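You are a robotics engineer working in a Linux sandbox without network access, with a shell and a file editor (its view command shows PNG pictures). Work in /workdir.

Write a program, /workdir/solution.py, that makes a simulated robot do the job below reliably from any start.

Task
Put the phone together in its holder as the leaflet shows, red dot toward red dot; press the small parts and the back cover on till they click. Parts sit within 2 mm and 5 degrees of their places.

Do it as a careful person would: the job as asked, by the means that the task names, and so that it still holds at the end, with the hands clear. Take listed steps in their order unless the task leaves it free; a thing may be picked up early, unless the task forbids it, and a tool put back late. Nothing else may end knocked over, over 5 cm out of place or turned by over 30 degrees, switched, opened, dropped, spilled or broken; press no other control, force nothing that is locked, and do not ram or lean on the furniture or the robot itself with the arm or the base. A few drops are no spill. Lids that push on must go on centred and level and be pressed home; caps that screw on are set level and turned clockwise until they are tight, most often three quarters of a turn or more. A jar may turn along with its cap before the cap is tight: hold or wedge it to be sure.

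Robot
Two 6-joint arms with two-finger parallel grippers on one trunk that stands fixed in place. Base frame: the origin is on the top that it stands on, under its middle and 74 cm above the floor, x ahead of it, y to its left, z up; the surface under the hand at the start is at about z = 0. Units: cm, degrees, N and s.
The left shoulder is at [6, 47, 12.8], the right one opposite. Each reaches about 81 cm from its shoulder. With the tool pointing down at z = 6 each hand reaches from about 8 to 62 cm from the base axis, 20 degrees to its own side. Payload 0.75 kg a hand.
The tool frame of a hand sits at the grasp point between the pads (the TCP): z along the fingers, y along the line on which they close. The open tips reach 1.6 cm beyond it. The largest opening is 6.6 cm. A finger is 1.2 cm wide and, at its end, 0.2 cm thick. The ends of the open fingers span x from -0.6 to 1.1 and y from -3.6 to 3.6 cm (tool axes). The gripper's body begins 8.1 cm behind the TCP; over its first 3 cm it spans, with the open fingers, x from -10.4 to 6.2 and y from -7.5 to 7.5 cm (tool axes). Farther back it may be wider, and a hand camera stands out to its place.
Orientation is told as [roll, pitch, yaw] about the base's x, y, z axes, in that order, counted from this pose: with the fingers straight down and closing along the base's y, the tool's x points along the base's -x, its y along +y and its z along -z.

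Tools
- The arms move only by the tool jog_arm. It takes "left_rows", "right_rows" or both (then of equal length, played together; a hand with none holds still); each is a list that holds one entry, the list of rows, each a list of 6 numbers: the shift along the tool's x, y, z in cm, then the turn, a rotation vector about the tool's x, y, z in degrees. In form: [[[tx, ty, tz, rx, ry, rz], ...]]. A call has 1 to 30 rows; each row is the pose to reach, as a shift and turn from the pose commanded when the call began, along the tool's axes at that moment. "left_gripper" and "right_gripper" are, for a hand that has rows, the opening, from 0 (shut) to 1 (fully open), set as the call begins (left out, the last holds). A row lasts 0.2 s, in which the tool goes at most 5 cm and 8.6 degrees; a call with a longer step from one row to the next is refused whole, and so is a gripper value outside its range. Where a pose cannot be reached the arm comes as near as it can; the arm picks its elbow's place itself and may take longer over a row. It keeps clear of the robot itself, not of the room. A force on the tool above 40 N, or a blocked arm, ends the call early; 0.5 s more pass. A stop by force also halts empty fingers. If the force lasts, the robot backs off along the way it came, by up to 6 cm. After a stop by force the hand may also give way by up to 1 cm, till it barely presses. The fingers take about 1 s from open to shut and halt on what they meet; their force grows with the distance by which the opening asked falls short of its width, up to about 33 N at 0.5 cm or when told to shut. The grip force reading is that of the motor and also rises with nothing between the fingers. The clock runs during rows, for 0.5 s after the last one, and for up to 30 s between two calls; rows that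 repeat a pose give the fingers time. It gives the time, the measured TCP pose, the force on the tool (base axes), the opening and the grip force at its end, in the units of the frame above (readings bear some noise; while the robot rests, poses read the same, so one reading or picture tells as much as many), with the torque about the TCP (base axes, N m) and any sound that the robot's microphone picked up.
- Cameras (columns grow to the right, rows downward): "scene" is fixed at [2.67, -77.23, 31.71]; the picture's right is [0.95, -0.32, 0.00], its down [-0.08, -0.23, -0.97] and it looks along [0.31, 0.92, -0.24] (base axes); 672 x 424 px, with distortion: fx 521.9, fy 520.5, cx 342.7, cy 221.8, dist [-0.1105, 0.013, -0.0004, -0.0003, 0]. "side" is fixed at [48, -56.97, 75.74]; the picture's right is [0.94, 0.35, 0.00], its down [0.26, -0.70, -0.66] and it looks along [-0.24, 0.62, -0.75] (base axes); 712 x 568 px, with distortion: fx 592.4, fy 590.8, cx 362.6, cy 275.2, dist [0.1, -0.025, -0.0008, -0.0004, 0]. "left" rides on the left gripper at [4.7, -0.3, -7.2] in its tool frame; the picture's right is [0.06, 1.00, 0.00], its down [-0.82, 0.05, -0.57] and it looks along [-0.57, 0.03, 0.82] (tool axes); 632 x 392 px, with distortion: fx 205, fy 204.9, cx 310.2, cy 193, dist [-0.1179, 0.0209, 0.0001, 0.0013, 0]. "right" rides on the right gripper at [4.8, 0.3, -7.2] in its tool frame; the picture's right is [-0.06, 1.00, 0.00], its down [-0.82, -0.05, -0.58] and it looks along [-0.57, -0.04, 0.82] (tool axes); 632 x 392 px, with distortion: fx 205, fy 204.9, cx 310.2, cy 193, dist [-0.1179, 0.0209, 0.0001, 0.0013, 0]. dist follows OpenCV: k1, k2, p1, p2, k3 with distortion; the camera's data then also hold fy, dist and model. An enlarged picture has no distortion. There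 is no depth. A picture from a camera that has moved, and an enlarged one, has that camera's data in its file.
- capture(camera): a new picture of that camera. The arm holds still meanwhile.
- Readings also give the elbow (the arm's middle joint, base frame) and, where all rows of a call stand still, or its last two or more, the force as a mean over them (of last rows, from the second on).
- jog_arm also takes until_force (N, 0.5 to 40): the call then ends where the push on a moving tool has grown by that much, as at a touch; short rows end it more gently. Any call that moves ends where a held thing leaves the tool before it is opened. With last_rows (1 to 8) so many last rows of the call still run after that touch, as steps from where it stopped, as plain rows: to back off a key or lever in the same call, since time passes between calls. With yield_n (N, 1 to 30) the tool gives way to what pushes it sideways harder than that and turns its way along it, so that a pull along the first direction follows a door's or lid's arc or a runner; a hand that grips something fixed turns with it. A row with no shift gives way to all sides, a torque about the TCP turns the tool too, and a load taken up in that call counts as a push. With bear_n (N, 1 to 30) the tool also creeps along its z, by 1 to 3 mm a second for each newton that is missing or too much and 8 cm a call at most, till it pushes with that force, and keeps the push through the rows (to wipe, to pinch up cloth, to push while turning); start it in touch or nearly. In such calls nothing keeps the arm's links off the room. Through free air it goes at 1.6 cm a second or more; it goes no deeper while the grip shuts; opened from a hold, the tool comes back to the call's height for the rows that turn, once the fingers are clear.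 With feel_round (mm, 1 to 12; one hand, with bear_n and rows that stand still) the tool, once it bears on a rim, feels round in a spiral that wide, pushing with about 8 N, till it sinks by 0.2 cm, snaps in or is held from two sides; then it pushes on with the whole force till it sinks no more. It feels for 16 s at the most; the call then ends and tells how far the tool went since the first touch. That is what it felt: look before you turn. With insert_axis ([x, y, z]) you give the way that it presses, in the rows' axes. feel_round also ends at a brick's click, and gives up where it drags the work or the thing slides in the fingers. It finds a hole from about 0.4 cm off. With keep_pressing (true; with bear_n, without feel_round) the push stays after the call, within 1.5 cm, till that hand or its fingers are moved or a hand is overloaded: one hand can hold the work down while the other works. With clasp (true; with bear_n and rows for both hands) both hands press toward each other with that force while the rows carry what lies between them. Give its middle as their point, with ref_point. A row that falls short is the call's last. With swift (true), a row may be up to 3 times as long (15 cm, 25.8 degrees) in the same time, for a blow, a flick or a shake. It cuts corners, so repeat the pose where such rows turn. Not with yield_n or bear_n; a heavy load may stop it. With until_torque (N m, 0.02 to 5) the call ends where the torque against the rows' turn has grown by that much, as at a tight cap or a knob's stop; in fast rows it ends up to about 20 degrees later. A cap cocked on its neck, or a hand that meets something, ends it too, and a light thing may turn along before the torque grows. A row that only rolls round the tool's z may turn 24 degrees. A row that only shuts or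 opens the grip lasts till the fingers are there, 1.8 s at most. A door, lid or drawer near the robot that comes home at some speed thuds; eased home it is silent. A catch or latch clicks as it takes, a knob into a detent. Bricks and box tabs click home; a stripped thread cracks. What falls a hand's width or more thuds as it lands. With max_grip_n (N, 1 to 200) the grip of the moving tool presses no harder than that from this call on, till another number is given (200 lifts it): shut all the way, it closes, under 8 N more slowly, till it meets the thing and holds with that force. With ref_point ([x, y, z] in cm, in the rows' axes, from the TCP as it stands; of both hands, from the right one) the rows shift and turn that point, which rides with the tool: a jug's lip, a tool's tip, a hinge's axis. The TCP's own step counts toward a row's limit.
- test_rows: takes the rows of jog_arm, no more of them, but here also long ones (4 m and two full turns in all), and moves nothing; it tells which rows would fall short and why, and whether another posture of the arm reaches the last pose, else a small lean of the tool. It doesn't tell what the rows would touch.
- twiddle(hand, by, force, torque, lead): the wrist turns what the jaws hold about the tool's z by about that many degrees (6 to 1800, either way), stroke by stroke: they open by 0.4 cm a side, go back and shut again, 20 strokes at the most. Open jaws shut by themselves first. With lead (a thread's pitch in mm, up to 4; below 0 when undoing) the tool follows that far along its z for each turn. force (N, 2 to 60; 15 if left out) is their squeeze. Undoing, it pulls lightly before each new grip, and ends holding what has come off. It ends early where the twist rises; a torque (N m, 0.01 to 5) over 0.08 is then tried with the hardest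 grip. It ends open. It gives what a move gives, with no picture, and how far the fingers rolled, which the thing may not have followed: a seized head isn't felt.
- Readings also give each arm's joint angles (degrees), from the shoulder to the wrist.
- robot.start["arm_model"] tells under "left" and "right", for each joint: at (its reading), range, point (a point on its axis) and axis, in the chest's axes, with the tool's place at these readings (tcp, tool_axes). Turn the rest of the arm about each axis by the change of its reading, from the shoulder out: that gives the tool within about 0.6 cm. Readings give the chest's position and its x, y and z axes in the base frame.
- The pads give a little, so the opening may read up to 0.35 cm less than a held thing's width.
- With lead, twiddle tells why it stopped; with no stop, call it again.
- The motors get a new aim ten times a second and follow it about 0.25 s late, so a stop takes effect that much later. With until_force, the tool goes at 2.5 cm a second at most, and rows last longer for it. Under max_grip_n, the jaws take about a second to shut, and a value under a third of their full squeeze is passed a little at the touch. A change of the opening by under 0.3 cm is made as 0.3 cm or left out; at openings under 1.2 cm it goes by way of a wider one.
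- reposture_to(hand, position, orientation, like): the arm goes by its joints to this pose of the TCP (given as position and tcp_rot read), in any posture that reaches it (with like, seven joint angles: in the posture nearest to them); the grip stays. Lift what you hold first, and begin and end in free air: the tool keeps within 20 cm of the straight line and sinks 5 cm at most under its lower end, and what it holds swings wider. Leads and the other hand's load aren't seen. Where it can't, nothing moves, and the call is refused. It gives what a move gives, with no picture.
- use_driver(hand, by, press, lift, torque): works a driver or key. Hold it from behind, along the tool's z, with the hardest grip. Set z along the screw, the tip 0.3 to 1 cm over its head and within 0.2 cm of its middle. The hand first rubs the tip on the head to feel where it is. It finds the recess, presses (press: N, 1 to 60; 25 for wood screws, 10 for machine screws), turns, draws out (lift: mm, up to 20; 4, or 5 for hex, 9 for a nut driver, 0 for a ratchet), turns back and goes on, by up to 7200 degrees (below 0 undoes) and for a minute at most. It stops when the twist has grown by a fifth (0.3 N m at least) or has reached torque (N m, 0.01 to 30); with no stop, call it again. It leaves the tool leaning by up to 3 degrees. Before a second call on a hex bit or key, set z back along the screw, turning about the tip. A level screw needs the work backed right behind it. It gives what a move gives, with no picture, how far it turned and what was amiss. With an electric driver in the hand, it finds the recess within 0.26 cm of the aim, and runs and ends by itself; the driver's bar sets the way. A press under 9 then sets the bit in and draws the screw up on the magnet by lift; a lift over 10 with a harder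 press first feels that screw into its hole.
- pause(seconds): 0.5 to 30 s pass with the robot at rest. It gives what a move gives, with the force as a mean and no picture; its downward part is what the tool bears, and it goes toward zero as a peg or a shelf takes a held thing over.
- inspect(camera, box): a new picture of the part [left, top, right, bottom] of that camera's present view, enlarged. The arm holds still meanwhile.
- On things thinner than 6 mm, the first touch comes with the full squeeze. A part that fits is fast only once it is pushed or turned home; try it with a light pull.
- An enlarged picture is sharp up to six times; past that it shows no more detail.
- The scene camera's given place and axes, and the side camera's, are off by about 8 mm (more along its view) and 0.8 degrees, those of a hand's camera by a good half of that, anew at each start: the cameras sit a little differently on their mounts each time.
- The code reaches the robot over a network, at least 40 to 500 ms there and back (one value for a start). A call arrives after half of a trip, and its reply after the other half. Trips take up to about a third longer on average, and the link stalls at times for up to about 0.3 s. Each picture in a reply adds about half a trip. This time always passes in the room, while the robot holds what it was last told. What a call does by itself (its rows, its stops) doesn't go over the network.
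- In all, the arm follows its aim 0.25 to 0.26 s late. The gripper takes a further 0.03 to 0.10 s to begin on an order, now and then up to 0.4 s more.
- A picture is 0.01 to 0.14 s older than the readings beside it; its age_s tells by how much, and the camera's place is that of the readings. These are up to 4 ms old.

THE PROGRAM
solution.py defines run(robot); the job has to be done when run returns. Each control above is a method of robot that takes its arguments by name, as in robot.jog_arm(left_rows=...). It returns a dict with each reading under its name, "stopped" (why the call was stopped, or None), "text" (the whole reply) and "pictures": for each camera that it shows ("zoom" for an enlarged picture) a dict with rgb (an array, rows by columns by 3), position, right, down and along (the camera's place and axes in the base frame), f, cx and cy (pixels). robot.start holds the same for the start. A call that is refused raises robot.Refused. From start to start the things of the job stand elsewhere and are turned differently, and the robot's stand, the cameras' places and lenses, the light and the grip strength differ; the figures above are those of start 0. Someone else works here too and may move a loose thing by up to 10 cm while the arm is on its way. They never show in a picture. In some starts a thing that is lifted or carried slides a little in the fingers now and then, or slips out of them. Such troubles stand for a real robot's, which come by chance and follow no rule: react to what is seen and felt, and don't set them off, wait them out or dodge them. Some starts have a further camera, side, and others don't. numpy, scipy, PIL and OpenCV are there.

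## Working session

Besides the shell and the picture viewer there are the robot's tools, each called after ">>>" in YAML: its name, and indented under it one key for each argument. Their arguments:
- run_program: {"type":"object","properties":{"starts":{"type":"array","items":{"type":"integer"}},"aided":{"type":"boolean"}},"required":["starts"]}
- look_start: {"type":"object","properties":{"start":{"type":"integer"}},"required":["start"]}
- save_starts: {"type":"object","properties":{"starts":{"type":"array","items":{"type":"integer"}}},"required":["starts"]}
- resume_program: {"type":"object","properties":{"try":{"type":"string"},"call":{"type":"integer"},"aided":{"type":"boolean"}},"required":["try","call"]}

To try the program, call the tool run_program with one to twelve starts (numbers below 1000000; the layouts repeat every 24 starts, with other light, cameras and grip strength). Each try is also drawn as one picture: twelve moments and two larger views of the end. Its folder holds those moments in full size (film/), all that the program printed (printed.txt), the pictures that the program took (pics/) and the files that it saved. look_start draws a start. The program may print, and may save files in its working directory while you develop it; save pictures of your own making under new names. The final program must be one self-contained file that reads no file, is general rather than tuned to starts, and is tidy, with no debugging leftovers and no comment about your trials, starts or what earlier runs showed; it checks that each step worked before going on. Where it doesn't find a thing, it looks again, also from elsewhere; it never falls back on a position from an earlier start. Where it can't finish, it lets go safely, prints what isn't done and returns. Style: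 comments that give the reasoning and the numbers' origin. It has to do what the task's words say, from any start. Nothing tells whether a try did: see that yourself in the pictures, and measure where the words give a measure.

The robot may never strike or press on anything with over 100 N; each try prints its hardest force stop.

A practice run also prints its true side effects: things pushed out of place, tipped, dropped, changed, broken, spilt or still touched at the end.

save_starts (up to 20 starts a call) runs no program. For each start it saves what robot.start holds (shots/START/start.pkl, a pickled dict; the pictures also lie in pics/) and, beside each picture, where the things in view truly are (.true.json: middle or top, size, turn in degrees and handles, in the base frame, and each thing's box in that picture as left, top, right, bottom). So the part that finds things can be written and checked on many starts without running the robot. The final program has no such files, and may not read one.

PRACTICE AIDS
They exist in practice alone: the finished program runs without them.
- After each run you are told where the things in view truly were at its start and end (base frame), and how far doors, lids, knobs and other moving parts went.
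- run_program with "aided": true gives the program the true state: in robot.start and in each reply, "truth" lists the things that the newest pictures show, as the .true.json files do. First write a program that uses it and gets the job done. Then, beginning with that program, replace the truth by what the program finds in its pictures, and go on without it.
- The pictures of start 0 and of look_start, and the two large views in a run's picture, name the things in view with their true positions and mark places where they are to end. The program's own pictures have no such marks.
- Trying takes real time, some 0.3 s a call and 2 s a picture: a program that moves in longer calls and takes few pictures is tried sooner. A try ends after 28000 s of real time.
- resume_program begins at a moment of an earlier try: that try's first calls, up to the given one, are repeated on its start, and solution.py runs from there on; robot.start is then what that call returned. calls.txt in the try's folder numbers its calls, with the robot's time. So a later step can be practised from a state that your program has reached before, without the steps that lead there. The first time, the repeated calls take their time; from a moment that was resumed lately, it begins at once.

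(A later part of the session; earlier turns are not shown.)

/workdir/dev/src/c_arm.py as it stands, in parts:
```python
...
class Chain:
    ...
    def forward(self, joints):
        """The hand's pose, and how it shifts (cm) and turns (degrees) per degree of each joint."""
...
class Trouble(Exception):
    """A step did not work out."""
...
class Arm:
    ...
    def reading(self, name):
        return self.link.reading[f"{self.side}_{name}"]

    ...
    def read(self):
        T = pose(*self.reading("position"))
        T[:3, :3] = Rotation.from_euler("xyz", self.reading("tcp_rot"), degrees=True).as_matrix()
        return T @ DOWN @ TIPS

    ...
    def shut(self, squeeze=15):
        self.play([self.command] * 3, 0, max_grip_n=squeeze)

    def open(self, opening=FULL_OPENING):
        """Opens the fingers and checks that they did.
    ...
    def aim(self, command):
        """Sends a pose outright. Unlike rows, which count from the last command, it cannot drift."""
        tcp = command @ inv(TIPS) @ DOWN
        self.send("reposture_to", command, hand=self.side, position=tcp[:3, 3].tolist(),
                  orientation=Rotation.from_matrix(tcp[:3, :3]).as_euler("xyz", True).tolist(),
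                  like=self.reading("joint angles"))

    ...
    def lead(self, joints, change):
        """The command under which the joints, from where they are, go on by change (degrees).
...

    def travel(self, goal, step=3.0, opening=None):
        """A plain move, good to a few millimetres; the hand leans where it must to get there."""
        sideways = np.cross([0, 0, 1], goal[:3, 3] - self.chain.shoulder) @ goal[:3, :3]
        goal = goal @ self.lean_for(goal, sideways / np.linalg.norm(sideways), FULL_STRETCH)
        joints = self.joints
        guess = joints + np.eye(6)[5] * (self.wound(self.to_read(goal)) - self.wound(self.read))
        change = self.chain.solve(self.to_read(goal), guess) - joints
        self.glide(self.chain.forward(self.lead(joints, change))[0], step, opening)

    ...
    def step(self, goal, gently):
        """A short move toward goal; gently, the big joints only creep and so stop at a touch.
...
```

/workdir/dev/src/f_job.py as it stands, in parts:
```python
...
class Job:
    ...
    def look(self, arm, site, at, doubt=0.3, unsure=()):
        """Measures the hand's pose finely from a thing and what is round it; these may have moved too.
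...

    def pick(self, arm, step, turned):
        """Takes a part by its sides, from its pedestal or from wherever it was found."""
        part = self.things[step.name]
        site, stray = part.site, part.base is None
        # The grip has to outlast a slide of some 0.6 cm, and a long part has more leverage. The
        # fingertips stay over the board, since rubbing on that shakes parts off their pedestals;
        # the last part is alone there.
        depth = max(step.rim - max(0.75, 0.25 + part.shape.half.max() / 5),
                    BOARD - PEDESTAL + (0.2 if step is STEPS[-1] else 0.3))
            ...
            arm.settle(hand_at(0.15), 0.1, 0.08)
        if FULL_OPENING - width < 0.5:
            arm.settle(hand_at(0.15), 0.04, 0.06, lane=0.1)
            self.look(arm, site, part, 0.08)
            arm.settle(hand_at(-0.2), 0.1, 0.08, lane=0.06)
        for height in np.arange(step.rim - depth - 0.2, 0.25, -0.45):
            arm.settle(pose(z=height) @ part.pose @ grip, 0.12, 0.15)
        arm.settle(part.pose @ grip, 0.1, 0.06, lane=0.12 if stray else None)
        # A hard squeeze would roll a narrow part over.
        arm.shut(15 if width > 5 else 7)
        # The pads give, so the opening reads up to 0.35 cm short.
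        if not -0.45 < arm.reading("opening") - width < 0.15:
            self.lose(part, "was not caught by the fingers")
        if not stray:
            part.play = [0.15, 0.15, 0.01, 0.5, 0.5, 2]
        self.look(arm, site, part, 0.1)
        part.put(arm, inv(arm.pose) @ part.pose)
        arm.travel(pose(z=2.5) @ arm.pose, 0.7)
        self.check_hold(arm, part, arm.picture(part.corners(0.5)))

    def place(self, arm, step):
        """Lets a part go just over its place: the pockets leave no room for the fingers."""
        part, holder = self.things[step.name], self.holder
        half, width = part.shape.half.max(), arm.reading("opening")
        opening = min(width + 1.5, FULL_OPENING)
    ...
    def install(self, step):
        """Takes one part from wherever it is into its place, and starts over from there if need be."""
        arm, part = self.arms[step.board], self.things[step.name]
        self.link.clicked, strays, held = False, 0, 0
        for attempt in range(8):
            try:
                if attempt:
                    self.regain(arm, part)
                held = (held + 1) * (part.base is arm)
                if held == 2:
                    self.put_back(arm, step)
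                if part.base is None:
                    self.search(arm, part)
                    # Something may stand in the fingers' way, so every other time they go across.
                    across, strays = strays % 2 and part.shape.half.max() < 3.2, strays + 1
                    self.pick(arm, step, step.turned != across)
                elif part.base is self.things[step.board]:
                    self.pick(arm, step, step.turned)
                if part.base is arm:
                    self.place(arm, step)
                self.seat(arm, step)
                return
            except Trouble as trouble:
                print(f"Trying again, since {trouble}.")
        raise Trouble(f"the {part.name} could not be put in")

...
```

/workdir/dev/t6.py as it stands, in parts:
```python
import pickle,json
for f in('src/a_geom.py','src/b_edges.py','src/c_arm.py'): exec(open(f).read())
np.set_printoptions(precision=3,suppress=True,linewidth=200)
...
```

```bash
cd /workdir/dev; python3 - <<'E'
p='src/c_arm.py'; s=open(p).read()
s=s.replace('''    def travel(self, goal, step=3.0, opening=None):''','''    def relax(self):
        """Gives the command that keeps the joints just where they are."""
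        self.aim(self.chain.forward(self.lead(self.joints, np.zeros(6)))[0])

    def travel(self, goal, step=3.0, opening=None):''')
open(p,'w').write(s)
p='src/f_job.py'; s=open(p).read()
old=s[s.index('        # A hard squeeze would roll a narrow part over.'):s.index('        self.look(arm, site, part, 0.1)\n')]
new='''        if not stray:
            # Shutting shakes the joints loose, and they would go on by 1 to 2 mm after their command.
            arm.relax()
            part.play = [0.15, 0.15, 0.01, 0.5, 0.5, 2]
        # A hard squeeze would roll a narrow part over.
        arm.shut(15 if width > 5 else 7)
        # The pads give by 0.11 cm at most. With less between them the part has rolled, or they have
        # missed it and hold its pedestal. Later attempts are less particular.
        if not -0.135 - 0.02 * attempt < arm.reading("opening") - width < 0.15:
            raise Trouble(f"the {part.name} was not caught squarely")
'''
s=s.replace(old,new)
s=s.replace('def pick(self, arm, step, turned):','def pick(self, arm, step, turned, attempt):')
s=s.replace('self.pick(arm, step, step.turned != across)','self.pick(arm, step, step.turned != across, attempt)')
s=s.replace('self.pick(arm, step, step.turned)\n','self.pick(arm, step, step.turned, attempt)\n')
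open(p,'w').write(s)
E
grep -n "self.pick" src/f_job.py; python3 mk3.py r1.py; cat src/b_edges.py
```

```text
467:                    self.pick(arm, step, step.turned != across, attempt)
469:                    self.pick(arm, step, step.turned, attempt)


# ---------------------------------------------------------------- edge models

# How the inside of an outline differs from its outside, as a direction in RGB. Only the sign along
# this direction is used, so the light's brightness and colour do not matter. ANY takes every step.
BLUE = np.array([-1.0, 0.0, 1.0]) / np.sqrt(2)
LIGHT = np.ones(3) / np.sqrt(3)
RED = np.array([2.0, -1.0, -1.0]) / np.sqrt(6)
GREEN = np.array([-1.0, 2.0, -1.0]) / np.sqrt(6)
WARM, DARK, ANY = -BLUE, -LIGHT, np.zeros(3)
GRAIN = 6.0  # grey levels: smaller steps are the camera's noise


def spread_over(length, step):
    count = int(np.ceil(length / step - 0.05))
    return (np.arange(count) + 0.5) / max(count, 1)


class Outline:
    """A rectangle with round corners (a circle where they meet), as points on its edge.

    z is one height, or two for an upright side: the height of the edge that shows on the sides
    that face the camera, and on the others. That is (foot, top) for a block, (top, foot) for a pit.
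    """

    def __init__(self, x, y, length, width, radius, z, contrast, step=0.1, corners=True):
        a, b = length / 2 - radius, width / 2 - radius
        spots, normals = [], []
        for k, (cx, cy, run) in enumerate([(a, b, b), (-a, b, a), (-a, -b, b), (a, -b, a)]):
            n = np.array([np.cos(k * np.pi / 2), np.sin(k * np.pi / 2)])
            for s in spread_over(2 * run, step):
                spots.append([cx, cy] + radius * n + 2 * run * s * np.array([n[1], -n[0]]))
                normals.append(n)
            for s in spread_over(radius * np.pi / 2 if corners else 0, step):
                n = np.array([np.cos((k + s) * np.pi / 2), np.sin((k + s) * np.pi / 2)])
                spots.append([cx, cy] + radius * n)
                normals.append(n)
        spots, count = np.array(spots) + [x, y], len(spots)
        self.near, self.far = (np.c_[spots, np.full(count, height)] for height in np.resize(z, 2))
        self.along = np.cross([0, 0, 1.0], np.c_[normals, np.zeros(count)])
        self.contrast = np.tile(contrast, (count, 1))


class Edge:
    """A straight edge that, seen from above, has the thing on its left."""

    def __init__(self, start, end, contrast, step=0.1):
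        run = np.subtract(end, start)
        self.near = self.far = start + np.outer(spread_over(np.linalg.norm(run), step), run)
        self.along = np.tile(run / np.linalg.norm(run), (len(self.far), 1))
        self.contrast = np.tile(contrast, (len(self.far), 1))


class Shape:
    """A rigid thing: its outlines, and boxes (x, y, length, width, foot, top) that hide others."""

    def __init__(self, outlines, boxes=()):
        self.near, self.far, self.along, self.contrast = (
            np.vstack([getattr(outline, name) for outline in outlines])
            for name in ("near", "far", "along", "contrast"))
        self.outward = np.cross(self.along, [0, 0, 1.0])
        self.half, self.top = np.abs(self.far[:, :2]).max(0), self.far[:, 2].max()
        boxes = np.reshape(boxes, (-1, 6))
        self.low = np.c_[boxes[:, :2] - boxes[:, 2:4] / 2, boxes[:, 4]]
        self.high = np.c_[boxes[:, :2] + boxes[:, 2:4] / 2, boxes[:, 5]]

    def hides(self, eye, points, margin):
        """Which points lie behind a box, seen from eye; all in this shape's own frame."""
        ray = eye - points + 1e-9
        grow = np.outer(margin, [1, 1, 0]) - 0.015  # a box does not hide its own edges
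        hidden = np.zeros(len(points), bool)
        for low, high in zip(self.low, self.high):
            t0, t1 = ((low - grow - points) / ray).T, ((high + grow - points) / ray).T
            enter, leave = np.maximum.reduce(np.minimum(t0, t1)), np.minimum.reduce(np.maximum(t0, t1))
            hidden |= (enter < leave) & (leave > 0) & (enter < 1)
        return hidden


class Thing:
    """A thing and where it is, counted from its base: another thing, an arm or the table (None).

    home is where it is expected, play how far it may be from there (3 in cm, 3 in degrees), local
    the newest measurement, and share how much of its outline that measurement found.
    """

    def __init__(self, name, shape, base=None, home=None, play=None):
        self.name, self.shape, self.share = name, shape, 0.0
        self.put(base, home, play)

    def put(self, base, home, play=None):
        self.base, self.home, self.local, self.play = base, home, home, play

    @property
    def pose(self):
        return self.local if self.base is None else self.base.pose @ self.local

    @property
    def stack(self):
        """The thing and all that carries it, down to a board, the holder or an arm."""
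        if isinstance(self.base, Thing):
            return [self, *self.base.stack]
        return [self] if self.base is None else [self, self.base]

    @property
    def site(self):
        return self.stack[-1]

    def corners(self, margin):
        return rectangle(self.pose, *self.shape.half + margin)


def rectangle(T, half_length, half_width):
    return apply(T, [[i * half_length, j * half_width, 0] for i in (1, -1) for j in (1, -1)])


# ---------------------------------------------------------------- pictures

class View:
    """An enlarged picture, which has no distortion, and the pose that its camera is taken to have."""

    def __init__(self, picture, camera):
        self.rgb = np.asarray(picture["rgb"])[..., :3].astype(np.float32)
        self.f, self.centre = picture["f"], np.array([picture["cx"], picture["cy"]])
        self.pose = camera
        self.size = np.array(self.rgb.shape[1::-1])
        self.masked = np.zeros(self.rgb.shape[:2], np.uint8)

    def without(self, things):
        """This view with the outlines of these things masked."""
        view, cover = copy.copy(self), np.zeros_like(self.masked)
        for thing in things:
            shape = thing.shape
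            points = np.vstack([shape.near, shape.far, shape.far * [1, 1, 0]])
            pixels = self.project(apply(thing.pose, points))
            cv2.fillConvexPoly(cover, cv2.convexHull(np.clip(pixels, -9999, 9999).astype(np.int32)), 1)
        view.masked = self.masked | cv2.dilate(cover, np.ones((7, 7), np.uint8))
        return view

    def local(self, points):
        return (points - self.pose[:3, 3]) @ self.pose[:3, :3]

    def project(self, points):
        local = self.local(points)
        return self.centre + self.f * local[..., :2] / np.maximum(local[..., 2:], 0.1)

    def colours(self, pixels):
        pixels = pixels.astype(np.float32)
        return cv2.remap(self.rgb, pixels[..., 0], pixels[..., 1], cv2.INTER_LINEAR,
                         borderMode=cv2.BORDER_REPLICATE)

    def free(self, pixels):
        """Which pixels lie in the picture and not on the fingers."""
        inside = ((pixels > 3) & (pixels < self.size - 4)).all(-1)
        u, v = np.moveaxis(np.where(inside[..., None], pixels, 0).round().astype(int), -1, 0)
        return inside & (self.masked[v, u] == 0)

    def edges(self, things, others=()):
        """The visible edge points of things: place, direction, contrast and the thing's index."""
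        found, eye = [], self.pose[:3, 3]
        for index, thing in enumerate(things):
            shape, T = thing.shape, thing.pose
            facing = ((apply(inv(T), eye) - shape.far) * shape.outward).sum(1) > 0
            points = apply(T, np.where(facing[:, None], shape.near, shape.far))
            found.append((points, shape.along @ T[:3, :3].T, shape.contrast, np.full(len(points), index)))
        points, along, contrast, owner = (np.concatenate(column) for column in zip(*found))
        keep = self.free(self.project(points))
        for index, thing in enumerate([*things, *others]):
            back, margin = inv(thing.pose), 0.03 * (owner[keep] != index)
            keep[keep] = ~thing.shape.hides(apply(back, eye), apply(back, points[keep]), margin)
        return points[keep], along[keep], contrast[keep], owner[keep]

    def across(self, points, along):
        """The pixels of edge points and their outward normals in the picture."""
        pixels = self.project(points)
        step = self.project(points + 0.01 * along) - pixels
        step /= np.linalg.norm(step, axis=1, keepdims=True) + 1e-12
        return pixels, np.c_[-step[:, 1], step[:, 0]]

    def steps(self, pixels, normals, contrast, reach):
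        """Where within reach (pixels) along each normal the colour steps most, and how strongly."""
        if not len(pixels):
            return np.zeros(0), np.zeros(0)
        offsets = np.arange(-reach.max() - 2.5, reach.max() + 2.6, 0.5)
        line = pixels[:, None] + offsets[:, None] * normals[:, None]
        side = np.c_[normals[:, 1], -normals[:, 0]][:, None]
        profile = sum(self.colours(line + s * side) for s in (-1.2, 0, 1.2)) / 3
        fall = (profile[:, :-4] + profile[:, 1:-3] - profile[:, 3:-1] - profile[:, 4:]) / 2
        strength = np.where(contrast.any(1)[:, None], np.einsum("nkc,nc->nk", fall, contrast),
                            np.linalg.norm(fall, axis=2))
        offsets, middle, reach = offsets[3:-3], strength[:, 1:-1], reach[:, None]
        peak = (middle >= strength[:, :-2]) & (middle > strength[:, 2:]) & (np.abs(offsets) < reach + 1)
        worth = np.where(peak & self.free(line[:, 3:-3]), np.sqrt(np.maximum(middle, 0)), 0)
        best = (worth * np.exp(-0.5 * (offsets / reach) ** 2)).argmax(1)
        row = np.arange(len(best))
        left, mid, right = (strength[row, best + i] for i in range(3))
        fine = 0.25 * (left - right) / np.minimum(left - 2 * mid + right, -1e-6)
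        return offsets[best] + np.clip(fine, -0.5, 0.5), worth[row, best] ** 2

    def match(self, things, others, reach):
        """For each visible edge point: its place and owner, how far the picture's edge lies off it
        (cm, within reach), that edge's strength, how a shift of the point counts, and a pixel's size."""
        points, along, contrast, owner = self.edges(things, others)
        pixels, normals = self.across(points, along)
        local = self.local(points)
        pixel = np.maximum(local[:, 2], 2) / self.f
        offset, strength = self.steps(pixels, normals, contrast, np.clip(reach / pixel, 2, 40))
        pull = np.c_[normals, -(normals * local[:, :2]).sum(1) / local[:, 2]] @ self.pose[:3, :3].T
        return points, owner, offset * pixel, strength, pull, pixel


def fit(views, things, loose, reaches, others=()):
    """Moves the loose things so that the outlines of things fall on the edges in the views.

    loose gives for each thing that may move its play and the frame, in its own, that this play
    counts in. others only hide. reaches holds the search widths in cm, coarse to fine. Returns
    the share of the visible edge points that were found in the end.
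    """
    prior = np.diag(1 / np.square(np.concatenate([play for play, _ in loose.values()])))
    carries = np.array([[base in thing.stack for thing in things] for base in loose])
    for reach in reaches:
        matches = [view.match(things, others, reach) for view in views]
        points, owner, offset, strength, pull, pixel = (np.concatenate(column) for column in zip(*matches))
        slopes, so_far = [], []
        for carried, (thing, (_, pivot)) in zip(carries, loose.items()):
            T = thing.pose @ pivot
            turn = np.radians(np.cross(points - T[:3, 3], pull))
            slopes.append(np.c_[pull @ T[:3, :3], turn @ T[:3, :3]] * carried[owner, None])
            so_far.append(untwist(inv(thing.home @ pivot) @ thing.local @ pivot))
        J, so_far = np.hstack(slopes), np.concatenate(so_far)
        # An edge is good to a third of a pixel and the outlines to 0.1 mm. Some 16 neighbouring
        # points share such an error, so together they count for one.
        scatter = np.hypot(pixel / 3, 0.01)
        trust = np.clip((strength - GRAIN) / (3 * GRAIN), 0, 1) / (16 * scatter ** 2 + (reach / 4) ** 2)
        change = np.zeros(len(prior))
        for width in reach * np.geomspace(1.5, 0.35, 5):
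            # Points that stay off by more than the narrowing width belong to some other edge.
            off = (offset - J @ change) / np.maximum(width, 3 * scatter)
            weighted = J.T * trust * np.maximum(0, 1 - off ** 2) ** 2
            change = np.linalg.solve(weighted @ J + prior, weighted @ offset - prior @ so_far)
        for move, (thing, (_, pivot)) in zip(change.reshape(-1, 6), loose.items()):
            thing.local = thing.local @ pivot @ twist(move) @ inv(pivot)
    found = (np.abs(offset - J @ change) < 2.5 * scatter) & (strength > GRAIN)
    for index, thing in enumerate(things):
        thing.share = found[owner == index].sum() / max(12, (owner == index).sum())
    return found.sum() / max(12, len(found))
```

>>> run_program:
  starts: [67,68,69,70,71,72,73,74,75,76,77,78]

```text
start 67: the program ran to its end; ended at 1506 s after 1077 calls; force stops 0; side effects: none; picture: runs/110_start67/film.png
truly, at the start (base frame, cm): phone frame middle [17.1, 25.2, 1.8], turned -129.0 degrees; main board middle [29.0, 24.0, 1.5], turned -129.0 degrees; charging board middle [30.2, -18.9, 1.6], turned -71.0 degrees; phone battery middle [26.7, -40.5, 1.6], turned -71.0 degrees; large camera middle [24.2, 18.1, 1.6], turned -129.0 degrees; small camera middle [20.7, 13.8, 1.6], turned -129.0 degrees; loudspeaker middle [29.7, -24.8, 1.6], turned -71.0 degrees; vibration motor middle [34.2, -23.3, 1.6], turned -71.0 degrees; board shield middle [37.6, -33.3, 1.4], turned -71.0 degrees; connector strip middle [33.0, -34.8, 1.3], turned -71.0 degrees; back cover middle [22.3, -27.5, 1.5], turned -71.0 degrees; leaflet middle [58.0, -6.9, 13.3], turned -80.0 degrees; blue parts board middle [21.2, 22.0, 0.7], turned -129.0 degrees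; blue parts board middle [29.3, -30.6, 0.7], turned -71.0 degrees
truly, at the end (base frame, cm): phone frame middle [28.9, -1.5, 2.4], turned -90.0 degrees; main board middle [28.9, -6.1, 2.4], turned -90.0 degrees; charging board middle [28.8, 4.1, 2.4], turned -90.0 degrees; phone battery middle [28.8, -0.5, 2.5], turned -90.0 degrees; large camera middle [30.7, -5.1, 2.6], turned -89.0 degrees; small camera middle [30.8, -7.0, 2.6], turned -90.0 degrees; loudspeaker middle [27.4, 4.1, 2.5], turned -88.0 degrees; vibration motor middle [30.4, 4.1, 2.5], turned -90.0 degrees; board shield middle [27.3, -5.8, 2.5], turned -90.0 degrees; connector strip middle [29.2, -0.4, 2.6], turned -89.0 degrees; back cover middle [28.9, -1.5, 2.9], turned -90.0 degrees; blue parts board middle [29.3, -30.6, 0.7], turned -72.0 degrees; blue parts board middle [21.1, 22.0, 0.7], turned -129.0 degrees; leaflet middle [58.0, -6.9, 13.3], turned -80.0 degrees
Trying again, since the left arm was stopped: stopped in row 7 (left hand): the held thing left the tool; the commanded pose is now the measured one.
frame 179
main board 287
charging board 353
large camera 445
small camera 516
shield 589
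vibration motor 723
loudspeaker 793
battery 839
connector strip 969
back cover 1074

start 68: the program ran to its end; ended at 1326 s after 955 calls; force stops 0; side effects: none; picture: runs/110_start68/film.png
truly, at the start (base frame, cm): phone frame middle [20.5, 24.5, 1.8], turned -96.0 degrees; main board middle [31.2, 29.9, 1.5], turned -96.0 degrees; charging board middle [38.2, -16.2, 1.6], turned -100.0 degrees; phone battery middle [24.7, -33.5, 1.6], turned -100.0 degrees; large camera middle [30.3, 22.3, 1.6], turned -96.0 degrees; small camera middle [29.7, 16.8, 1.6], turned -96.0 degrees; loudspeaker middle [34.9, -21.1, 1.6], turned -100.0 degrees; vibration motor middle [39.6, -21.9, 1.6], turned -100.0 degrees; board shield middle [37.7, -32.4, 1.4], turned -100.0 degrees; connector strip middle [33.0, -31.5, 1.3], turned -100.0 degrees; back cover middle [27.1, -19.9, 1.5], turned -100.0 degrees; blue parts board middle [31.7, -26.0, 0.7], turned -100.0 degrees; leaflet middle [59.0, -3.3, 13.3], turned -89.0 degrees; blue parts board middle [25.7, 23.9, 0.7], turned -96.0 degrees
truly, at the end (base frame, cm): phone frame middle [28.9, -1.5, 2.4], turned -90.0 degrees; main board middle [28.8, -6.2, 2.4], turned -90.0 degrees; charging board middle [28.8, 4.1, 2.4], turned -90.0 degrees; phone battery middle [28.8, -0.5, 2.5], turned -90.0 degrees; large camera middle [30.7, -5.2, 2.6], turned -91.0 degrees; small camera middle [30.7, -7.1, 2.6], turned -90.0 degrees; loudspeaker middle [27.4, 4.1, 2.5], turned -90.0 degrees; vibration motor middle [30.4, 4.1, 2.5], turned -90.0 degrees; board shield middle [27.2, -5.8, 2.5], turned -90.0 degrees; connector strip middle [29.1, -0.5, 2.6], turned -90.0 degrees; back cover middle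 [28.9, -1.5, 2.9], turned -90.0 degrees; blue parts board middle [31.6, -26.0, 0.7], turned -100.0 degrees; blue parts board middle [25.6, 23.9, 0.7], turned -97.0 degrees; leaflet middle [59.0, -3.3, 13.3], turned -89.0 degrees
frame 146
main board 206
charging board 269
large camera 381
small camera 444
shield 510
vibration motor 583
loudspeaker 646
battery 724
connector strip 849
back cover 952

start 69: the program ran to its end; ended at 1392 s after 966 calls; force stops 0; side effects: none; picture: runs/110_start69/film.png
truly, at the start (base frame, cm): phone frame middle [25.1, 20.3, 1.8], turned -67.0 degrees; main board middle [31.8, 30.3, 1.5], turned -67.0 degrees; charging board middle [34.0, -20.1, 1.6], turned -96.0 degrees; phone battery middle [21.8, -38.2, 1.6], turned -96.0 degrees; large camera middle [34.7, 23.3, 1.6], turned -67.0 degrees; small camera middle [36.9, 18.1, 1.6], turned -67.0 degrees; loudspeaker middle [31.1, -25.2, 1.6], turned -96.0 degrees; vibration motor middle [35.8, -25.7, 1.6], turned -96.0 degrees; board shield middle [34.7, -36.2, 1.4], turned -96.0 degrees; connector strip middle [29.9, -35.7, 1.3], turned -96.0 degrees; back cover middle [23.3, -24.5, 1.5], turned -96.0 degrees; blue parts board middle [28.3, -30.3, 0.7], turned -96.0 degrees; blue parts board middle [29.9, 22.4, 0.7], turned -67.0 degrees; leaflet middle [60.9, -9.6, 13.3], turned -89.0 degrees
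truly, at the end (base frame, cm): phone frame middle [28.9, -1.5, 2.4], turned -90.0 degrees; main board middle [28.8, -6.1, 2.4], turned -90.0 degrees; charging board middle [28.8, 4.1, 2.4], turned -90.0 degrees; phone battery middle [28.8, -0.5, 2.5], turned -90.0 degrees; large camera middle [30.7, -5.1, 2.6], turned -90.0 degrees; small camera middle [30.7, -7.0, 2.6], turned -90.0 degrees; loudspeaker middle [27.4, 4.0, 2.5], turned -90.0 degrees; vibration motor middle [30.4, 4.0, 2.5], turned -90.0 degrees; board shield middle [27.2, -5.8, 2.5], turned -90.0 degrees; connector strip middle [29.1, -0.4, 2.6], turned -90.0 degrees; back cover middle [28.9, -1.5, 2.9], turned -90.0 degrees; blue parts board middle [28.2, -30.3, 0.7], turned -96.0 degrees; blue parts board middle [29.9, 22.4, 0.7], turned -67.0 degrees; leaflet middle [60.9, -9.6, 13.3], turned -89.0 degrees
frame 113
main board 165
charging board 231
large camera 308
small camera 415
shield 484
vibration motor 565
loudspeaker 673
battery 737
connector strip 848
back cover 963

start 70: the program ran to its end; ended at 1474 s after 1032 calls; force stops 0; side effects: none; picture: runs/110_start70/film.png
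truly, at the start (base frame, cm): phone frame middle [28.8, 31.9, 1.8], turned -88.0 degrees; main board middle [38.5, 38.9, 1.5], turned -88.0 degrees; charging board middle [25.9, -8.0, 1.6], turned -78.0 degrees; phone battery middle [20.0, -29.1, 1.6], turned -78.0 degrees; large camera middle [38.9, 31.4, 1.6], turned -88.0 degrees; small camera middle [39.1, 25.8, 1.6], turned -88.0 degrees; loudspeaker middle [24.7, -13.7, 1.6], turned -78.0 degrees; vibration motor middle [29.4, -12.7, 1.6], turned -78.0 degrees; board shield middle [31.6, -23.1, 1.4], turned -78.0 degrees; connector strip middle [26.9, -24.1, 1.3], turned -78.0 degrees; back cover middle [17.1, -15.6, 1.5], turned -78.0 degrees; blue parts board middle [23.7, -19.5, 0.7], turned -78.0 degrees; blue parts board middle [34.0, 32.1, 0.7], turned -88.0 degrees; leaflet middle [60.2, -4.1, 13.3], turned -90.0 degrees
truly, at the end (base frame, cm): phone frame middle [28.9, 8.5, 2.4], turned -90.0 degrees; main board middle [28.8, 3.8, 2.4], turned -90.0 degrees; charging board middle [28.8, 14.1, 2.4], turned -90.0 degrees; phone battery middle [28.8, 9.5, 2.5], turned -90.0 degrees; large camera middle [30.7, 4.8, 2.6], turned -90.0 degrees; small camera middle [30.7, 2.9, 2.6], turned -90.0 degrees; loudspeaker middle [27.4, 14.1, 2.5], turned -89.0 degrees; vibration motor middle [30.4, 14.1, 2.5], turned -89.0 degrees; board shield middle [27.2, 4.2, 2.5], turned -90.0 degrees; connector strip middle [29.1, 9.5, 2.6], turned -90.0 degrees; back cover middle [28.9, 8.5, 2.9], turned -90.0 degrees; blue parts board middle [34.0, 32.1, 0.7], turned -88.0 degrees; blue parts board middle [23.6, -19.5, 0.7], turned -78.0 degrees; leaflet middle [60.2, -4.1, 13.3], turned -90.0 degrees
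frame 122
main board 167
charging board 275
large camera 357
small camera 463
shield 557
vibration motor 635
loudspeaker 708
battery 779
connector strip 908
back cover 1029

start 71: the program ran to its end; ended at 1587 s after 1119 calls; force stops 0; side effects: none; picture: runs/110_start71/film.png
truly, at the start (base frame, cm): phone frame middle [24.8, 21.9, 1.8], turned -82.0 degrees; main board middle [33.8, 29.8, 1.5], turned -82.0 degrees; charging board middle [37.8, -13.4, 1.6], turned -84.0 degrees; phone battery middle [29.7, -33.8, 1.6], turned -84.0 degrees; large camera middle [34.8, 22.2, 1.6], turned -82.0 degrees; small camera middle [35.5, 16.7, 1.6], turned -82.0 degrees; loudspeaker middle [36.0, -19.0, 1.6], turned -84.0 degrees; vibration motor middle [40.7, -18.5, 1.6], turned -84.0 degrees; board shield middle [41.9, -29.1, 1.4], turned -84.0 degrees; connector strip middle [37.1, -29.6, 1.3], turned -84.0 degrees; back cover middle [28.2, -20.1, 1.5], turned -84.0 degrees; blue parts board middle [34.3, -24.7, 0.7], turned -84.0 degrees; blue parts board middle [29.9, 22.6, 0.7], turned -82.0 degrees; leaflet middle [60.1, -2.6, 13.3], turned -82.0 degrees
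truly, at the end (base frame, cm): phone frame middle [28.9, -1.5, 2.4], turned -90.0 degrees; main board middle [28.8, -6.2, 2.4], turned -90.0 degrees; charging board middle [28.8, 4.1, 2.4], turned -90.0 degrees; phone battery middle [28.9, -0.5, 2.5], turned -90.0 degrees; large camera middle [30.7, -5.2, 2.6], turned -90.0 degrees; small camera middle [30.7, -7.1, 2.6], turned -88.0 degrees; loudspeaker middle [27.4, 4.0, 2.5], turned -90.0 degrees; vibration motor middle [30.4, 4.0, 2.5], turned -90.0 degrees; board shield middle [27.2, -5.8, 2.5], turned -90.0 degrees; connector strip middle [29.1, -0.5, 2.6], turned -89.0 degrees; back cover middle [28.9, -1.5, 2.9], turned -90.0 degrees; blue parts board middle [34.2, -24.7, 0.7], turned -84.0 degrees; blue parts board middle [29.9, 22.6, 0.7], turned -82.0 degrees; leaflet middle [60.1, -2.6, 13.3], turned -82.0 degrees
frame 147
main board 199
charging board 271
large camera 373
small camera 533
shield 627
vibration motor 687
loudspeaker 771
battery 820
Trying again, since the connector strip was not caught squarely.
connector strip 977
back cover 1116

start 72: the program ran to its end; ended at 1429 s after 1154 calls; force stops 0; side effects: none; picture: runs/110_start72/film.png
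truly, at the start (base frame, cm): phone frame middle [28.1, 29.3, 1.8], turned -79.0 degrees; main board middle [36.6, 37.7, 1.5], turned -79.0 degrees; charging board middle [33.8, -10.2, 1.6], turned -84.0 degrees; phone battery middle [25.6, -30.5, 1.6], turned -84.0 degrees; large camera middle [38.1, 30.3, 1.6], turned -79.0 degrees; small camera middle [39.1, 24.8, 1.6], turned -79.0 degrees; loudspeaker middle [32.0, -15.8, 1.6], turned -84.0 degrees; vibration motor middle [36.8, -15.3, 1.6], turned -84.0 degrees; board shield middle [37.8, -25.9, 1.4], turned -84.0 degrees; connector strip middle [33.0, -26.3, 1.3], turned -84.0 degrees; back cover middle [24.2, -16.8, 1.5], turned -84.0 degrees; blue parts board middle [30.3, -21.4, 0.7], turned -84.0 degrees; blue parts board middle [33.2, 30.4, 0.7], turned -79.0 degrees; leaflet middle [62.0, 4.0, 13.3], turned -87.0 degrees
truly, at the end (base frame, cm): phone frame middle [28.9, 8.5, 2.4], turned -90.0 degrees; main board middle [28.8, 3.9, 2.4], turned -90.0 degrees; charging board middle [28.8, 14.1, 2.4], turned -90.0 degrees; phone battery middle [28.9, 9.5, 2.5], turned -90.0 degrees; large camera middle [30.7, 4.8, 2.6], turned -90.0 degrees; small camera middle [30.7, 2.9, 2.6], turned -92.0 degrees; loudspeaker middle [27.4, 14.0, 2.5], turned -90.0 degrees; vibration motor middle [30.4, 14.0, 2.5], turned -89.0 degrees; board shield middle [27.2, 4.2, 2.5], turned -90.0 degrees; connector strip middle [29.1, 9.5, 2.6], turned -89.0 degrees; back cover middle [28.9, 8.5, 2.9], turned -90.0 degrees; blue parts board middle [33.1, 30.4, 0.7], turned -79.0 degrees; blue parts board middle [30.2, -21.4, 0.7], turned -84.0 degrees; leaflet middle [62.0, 4.0, 13.3], turned -87.0 degrees
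frame 131
main board 190
charging board 296
large camera 375
small camera 461
shield 578
vibration motor 652
loudspeaker 772
battery 843
connector strip 1001
back cover 1151

start 73: the program ran to its end; ended at 1632 s after 1173 calls; force stops 0; side effects: none; picture: runs/110_start73/film.png
truly, at the start (base frame, cm): phone frame middle [19.6, 24.6, 1.8], turned -57.0 degrees; main board middle [24.4, 35.6, 1.5], turned -57.0 degrees; charging board middle [40.3, -18.6, 1.6], turned -101.0 degrees; phone battery middle [26.7, -35.9, 1.6], turned -101.0 degrees; large camera middle [28.6, 29.2, 1.6], turned -57.0 degrees; small camera middle [31.6, 24.5, 1.6], turned -57.0 degrees; loudspeaker middle [36.9, -23.5, 1.6], turned -101.0 degrees; vibration motor middle [41.7, -24.4, 1.6], turned -101.0 degrees; board shield middle [39.7, -34.8, 1.4], turned -101.0 degrees; connector strip middle [35.0, -33.9, 1.3], turned -101.0 degrees; back cover middle [29.2, -22.3, 1.5], turned -101.0 degrees; blue parts board middle [33.8, -28.4, 0.7], turned -101.0 degrees; leaflet middle [61.9, -7.0, 13.3], turned -86.0 degrees; blue parts board middle [24.0, 27.4, 0.7], turned -57.0 degrees
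truly, at the end (base frame, cm): phone frame middle [28.9, -1.5, 2.4], turned -90.0 degrees; main board middle [28.8, -6.2, 2.4], turned -90.0 degrees; charging board middle [28.9, 4.1, 2.4], turned -90.0 degrees; phone battery middle [28.9, -0.5, 2.5], turned -90.0 degrees; large camera middle [30.7, -5.2, 2.6], turned -90.0 degrees; small camera middle [30.7, -7.1, 2.6], turned -90.0 degrees; loudspeaker middle [27.4, 4.0, 2.5], turned -90.0 degrees; vibration motor middle [30.5, 4.0, 2.5], turned -90.0 degrees; board shield middle [27.2, -5.8, 2.5], turned -91.0 degrees; connector strip middle [29.1, -0.5, 2.6], turned -90.0 degrees; back cover middle [28.9, -1.5, 2.9], turned -90.0 degrees; blue parts board middle [33.6, -28.4, 0.7], turned -100.0 degrees; blue parts board middle [24.0, 27.4, 0.7], turned -57.0 degrees; leaflet middle [61.9, -7.0, 13.3], turned -86.0 degrees
frame 149
main board 257
charging board 348
large camera 489
small camera 557
shield 642
vibration motor 747
loudspeaker 870
battery 935
connector strip 1061
back cover 1170

start 74: the program ran to its end; ended at 1793 s after 1232 calls; force stops 0; side effects: none; picture: runs/110_start74/film.png
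truly, at the start (base frame, cm): phone frame middle [26.2, 28.5, 1.8], turned -114.0 degrees; main board middle [38.0, 30.5, 1.5], turned -114.0 degrees; charging board middle [33.2, -15.9, 1.6], turned -115.0 degrees; phone battery middle [15.8, -29.3, 1.6], turned -115.0 degrees; large camera middle [35.0, 23.6, 1.6], turned -114.0 degrees; small camera middle [32.7, 18.4, 1.6], turned -114.0 degrees; loudspeaker middle [28.8, -19.8, 1.6], turned -115.0 degrees; vibration motor middle [33.1, -21.9, 1.6], turned -115.0 degrees; board shield middle [28.7, -31.5, 1.4], turned -115.0 degrees; connector strip middle [24.3, -29.5, 1.3], turned -115.0 degrees; back cover middle [21.6, -16.8, 1.5], turned -115.0 degrees; blue parts board middle [24.5, -23.8, 0.7], turned -115.0 degrees; leaflet middle [58.3, 12.4, 13.3], turned -95.0 degrees; blue parts board middle [31.0, 26.4, 0.7], turned -114.0 degrees
truly, at the end (base frame, cm): phone frame middle [28.9, 3.5, 2.4], turned -90.0 degrees; main board middle [28.9, -1.1, 2.4], turned -90.0 degrees; charging board middle [28.9, 9.1, 2.4], turned -90.0 degrees; phone battery middle [28.9, 4.6, 2.5], turned -90.0 degrees; large camera middle [30.7, -0.1, 2.6], turned -90.0 degrees; small camera middle [30.7, -2.0, 2.6], turned -89.0 degrees; loudspeaker middle [27.4, 9.1, 2.5], turned -90.0 degrees; vibration motor middle [30.5, 9.1, 2.5], turned -90.0 degrees; board shield middle [27.3, -0.8, 2.5], turned -89.0 degrees; connector strip middle [29.2, 4.6, 2.6], turned -90.0 degrees; back cover middle [28.9, 3.5, 2.9], turned -90.0 degrees; blue parts board middle [30.9, 26.4, 0.7], turned -114.0 degrees; blue parts board middle [24.5, -23.8, 0.7], turned -115.0 degrees; leaflet middle [58.3, 12.4, 13.3], turned -95.0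 degrees
frame 130
main board 205
charging board 307
large camera 417
small camera 511
shield 580
vibration motor 672
loudspeaker 817
battery 874
connector strip 1072
back cover 1229

start 75: the program ran to its end; ended at 1686 s after 1192 calls; force stops 0; side effects: none; picture: runs/110_start75/film.png
truly, at the start (base frame, cm): phone frame middle [28.8, 25.7, 1.8], turned -73.0 degrees; main board middle [36.4, 34.9, 1.5], turned -73.0 degrees; charging board middle [41.7, -21.5, 1.6], turned -99.0 degrees; phone battery middle [28.8, -39.2, 1.6], turned -99.0 degrees; large camera middle [38.6, 27.7, 1.6], turned -73.0 degrees; small camera middle [40.3, 22.3, 1.6], turned -73.0 degrees; loudspeaker middle [38.6, -26.5, 1.6], turned -99.0 degrees; vibration motor middle [43.3, -27.2, 1.6], turned -99.0 degrees; board shield middle [41.7, -37.7, 1.4], turned -99.0 degrees; connector strip middle [37.0, -37.0, 1.3], turned -99.0 degrees; back cover middle [30.8, -25.5, 1.5], turned -99.0 degrees; blue parts board middle [35.6, -31.5, 0.7], turned -99.0 degrees; leaflet middle [59.8, -0.4, 13.3], turned -91.0 degrees; blue parts board middle [33.7, 27.2, 0.7], turned -73.0 degrees
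truly, at the end (base frame, cm): phone frame middle [28.9, -1.5, 2.4], turned -90.0 degrees; main board middle [28.8, -6.1, 2.4], turned -90.0 degrees; charging board middle [28.9, 4.1, 2.4], turned -90.0 degrees; phone battery middle [28.9, -0.5, 2.5], turned -90.0 degrees; large camera middle [30.7, -5.1, 2.6], turned -90.0 degrees; small camera middle [30.7, -7.0, 2.6], turned -90.0 degrees; loudspeaker middle [27.5, 4.1, 2.5], turned -89.0 degrees; vibration motor middle [30.5, 4.1, 2.5], turned -90.0 degrees; board shield middle [27.2, -5.8, 2.5], turned -89.0 degrees; connector strip middle [29.1, -0.4, 2.6], turned -90.0 degrees; back cover middle [28.9, -1.5, 2.9], turned -90.0 degrees; blue parts board middle [35.3, -31.5, 0.7], turned -99.0 degrees; blue parts board middle [33.7, 27.2, 0.7], turned -73.0 degrees; leaflet middle [59.8, -0.4, 13.3], turned -91.0 degrees
frame 139
main board 210
charging board 257
large camera 427
small camera 535
shield 647
vibration motor 714
loudspeaker 842
battery 952
connector strip 1071
back cover 1189

start 76: the program ran to its end; ended at 1534 s after 1179 calls; force stops 0; side effects: none; picture: runs/110_start76/film.png
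truly, at the start (base frame, cm): phone frame middle [18.9, 24.5, 1.8], turned -72.0 degrees; main board middle [26.4, 33.8, 1.5], turned -72.0 degrees; charging board middle [34.7, -18.6, 1.6], turned -102.0 degrees; phone battery middle [20.8, -35.6, 1.6], turned -102.0 degrees; large camera middle [28.7, 26.6, 1.6], turned -72.0 degrees; small camera middle [30.4, 21.3, 1.6], turned -72.0 degrees; loudspeaker middle [31.3, -23.4, 1.6], turned -102.0 degrees; vibration motor middle [36.0, -24.4, 1.6], turned -102.0 degrees; board shield middle [33.8, -34.8, 1.4], turned -102.0 degrees; connector strip middle [29.1, -33.8, 1.3], turned -102.0 degrees; back cover middle [23.6, -22.1, 1.5], turned -102.0 degrees; leaflet middle [57.8, -11.7, 13.3], turned -100.0 degrees; blue parts board middle [28.0, -28.3, 0.7], turned -102.0 degrees; blue parts board middle [23.8, 26.1, 0.7], turned -72.0 degrees
truly, at the end (base frame, cm): phone frame middle [28.9, -1.5, 2.4], turned -90.0 degrees; main board middle [28.8, -6.1, 2.4], turned -90.0 degrees; charging board middle [28.8, 4.1, 2.4], turned -90.0 degrees; phone battery middle [28.9, -0.4, 2.5], turned -90.0 degrees; large camera middle [30.7, -5.1, 2.6], turned -89.0 degrees; small camera middle [30.7, -7.0, 2.6], turned -90.0 degrees; loudspeaker middle [27.4, 4.0, 2.5], turned -89.0 degrees; vibration motor middle [30.4, 4.0, 2.5], turned -90.0 degrees; board shield middle [27.2, -5.8, 2.5], turned -89.0 degrees; connector strip middle [29.1, -0.4, 2.6], turned -89.0 degrees; back cover middle [28.9, -1.5, 2.9], turned -90.0 degrees; blue parts board middle [28.0, -28.3, 0.7], turned -102.0 degrees; blue parts board middle [23.8, 26.1, 0.7], turned -72.0 degrees; leaflet middle [57.8, -11.7, 13.3], turned -100.0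 degrees
frame 168
main board 247
charging board 349
large camera 435
small camera 526
shield 622
vibration motor 792
loudspeaker 863
battery 909
connector strip 1074
back cover 1176

start 77: the program ran to its end; ended at 1614 s after 1208 calls; force stops 0; side effects: none; picture: runs/110_start77/film.png
truly, at the start (base frame, cm): phone frame middle [22.7, 25.7, 1.8], turned -90.0 degrees; main board middle [32.6, 32.3, 1.5], turned -90.0 degrees; charging board middle [24.7, -13.7, 1.6], turned -108.0 degrees; phone battery middle [8.9, -28.9, 1.6], turned -108.0 degrees; large camera middle [32.7, 24.7, 1.6], turned -90.0 degrees; small camera middle [32.7, 19.1, 1.6], turned -90.0 degrees; loudspeaker middle [20.7, -18.0, 1.6], turned -108.0 degrees; vibration motor middle [25.3, -19.5, 1.6], turned -108.0 degrees; board shield middle [22.0, -29.6, 1.4], turned -108.0 degrees; connector strip middle [17.4, -28.1, 1.3], turned -108.0 degrees; back cover middle [13.3, -15.8, 1.5], turned -108.0 degrees; blue parts board middle [27.9, 25.7, 0.7], turned -90.0 degrees; leaflet middle [52.9, -9.7, 13.3], turned -83.0 degrees; blue parts board middle [16.9, -22.5, 0.7], turned -108.0 degrees
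truly, at the end (base frame, cm): phone frame middle [23.9, 3.5, 2.4], turned -90.0 degrees; main board middle [23.9, -1.1, 2.4], turned -90.0 degrees; charging board middle [23.8, 9.1, 2.4], turned -90.0 degrees; phone battery middle [23.8, 4.6, 2.5], turned -90.0 degrees; large camera middle [25.7, -0.1, 2.6], turned -89.0 degrees; small camera middle [25.7, -2.0, 2.6], turned -90.0 degrees; loudspeaker middle [22.4, 9.0, 2.5], turned -91.0 degrees; vibration motor middle [25.4, 9.0, 2.5], turned -90.0 degrees; board shield middle [22.3, -0.8, 2.5], turned -89.0 degrees; connector strip middle [24.1, 4.6, 2.6], turned -89.0 degrees; back cover middle [23.9, 3.5, 2.9], turned -90.0 degrees; blue parts board middle [27.9, 25.7, 0.7], turned -90.0 degrees; blue parts board middle [16.9, -22.5, 0.7], turned -108.0 degrees; leaflet middle [52.9, -9.7, 13.3], turned -83.0 degrees
frame 152
main board 247
charging board 376
large camera 457
small camera 539
shield 646
vibration motor 799
loudspeaker 873
battery 932
connector strip 1088
back cover 1205

start 78: the program ran to its end; ended at 1433 s after 1033 calls; force stops 0; side effects: none; picture: runs/110_start78/film.png
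truly, at the start (base frame, cm): phone frame middle [26.7, 29.3, 1.8], turned -103.0 degrees; main board middle [37.9, 33.5, 1.5], turned -103.0 degrees; charging board middle [27.6, -16.0, 1.6], turned -61.0 degrees; phone battery middle [28.0, -37.9, 1.6], turned -61.0 degrees; large camera middle [36.2, 26.1, 1.6], turned -103.0 degrees; small camera middle [35.0, 20.6, 1.6], turned -103.0 degrees; loudspeaker middle [28.1, -21.9, 1.6], turned -61.0 degrees; vibration motor middle [32.3, -19.6, 1.6], turned -61.0 degrees; board shield middle [37.4, -28.9, 1.4], turned -61.0 degrees; connector strip middle [33.2, -31.2, 1.3], turned -61.0 degrees; back cover middle [21.4, -25.8, 1.5], turned -61.0 degrees; blue parts board middle [28.8, -27.7, 0.7], turned -61.0 degrees; leaflet middle [55.7, 4.7, 13.3], turned -89.0 degrees; blue parts board middle [31.8, 28.1, 0.7], turned -103.0 degrees
truly, at the end (base frame, cm): phone frame middle [28.9, 3.5, 2.4], turned -90.0 degrees; main board middle [28.8, -1.2, 2.4], turned -90.0 degrees; charging board middle [28.9, 9.1, 2.4], turned -90.0 degrees; phone battery middle [28.9, 4.5, 2.5], turned -90.0 degrees; large camera middle [30.7, -0.2, 2.6], turned -90.0 degrees; small camera middle [30.7, -2.1, 2.6], turned -90.0 degrees; loudspeaker middle [27.4, 9.0, 2.5], turned -89.0 degrees; vibration motor middle [30.5, 9.0, 2.5], turned -88.0 degrees; board shield middle [27.2, -0.8, 2.5], turned -89.0 degrees; connector strip middle [29.1, 4.5, 2.6], turned -90.0 degrees; back cover middle [28.9, 3.5, 2.9], turned -90.0 degrees; blue parts board middle [31.7, 28.1, 0.7], turned -103.0 degrees; blue parts board middle [28.6, -27.8, 0.7], turned -62.0 degrees; leaflet middle [55.7, 4.7, 13.3], turned -89.0 degrees
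frame 142
main board 197
charging board 291
large camera 411
small camera 489
shield 587
vibration motor 662
loudspeaker 755
battery 810
connector strip 918
back cover 1030
```

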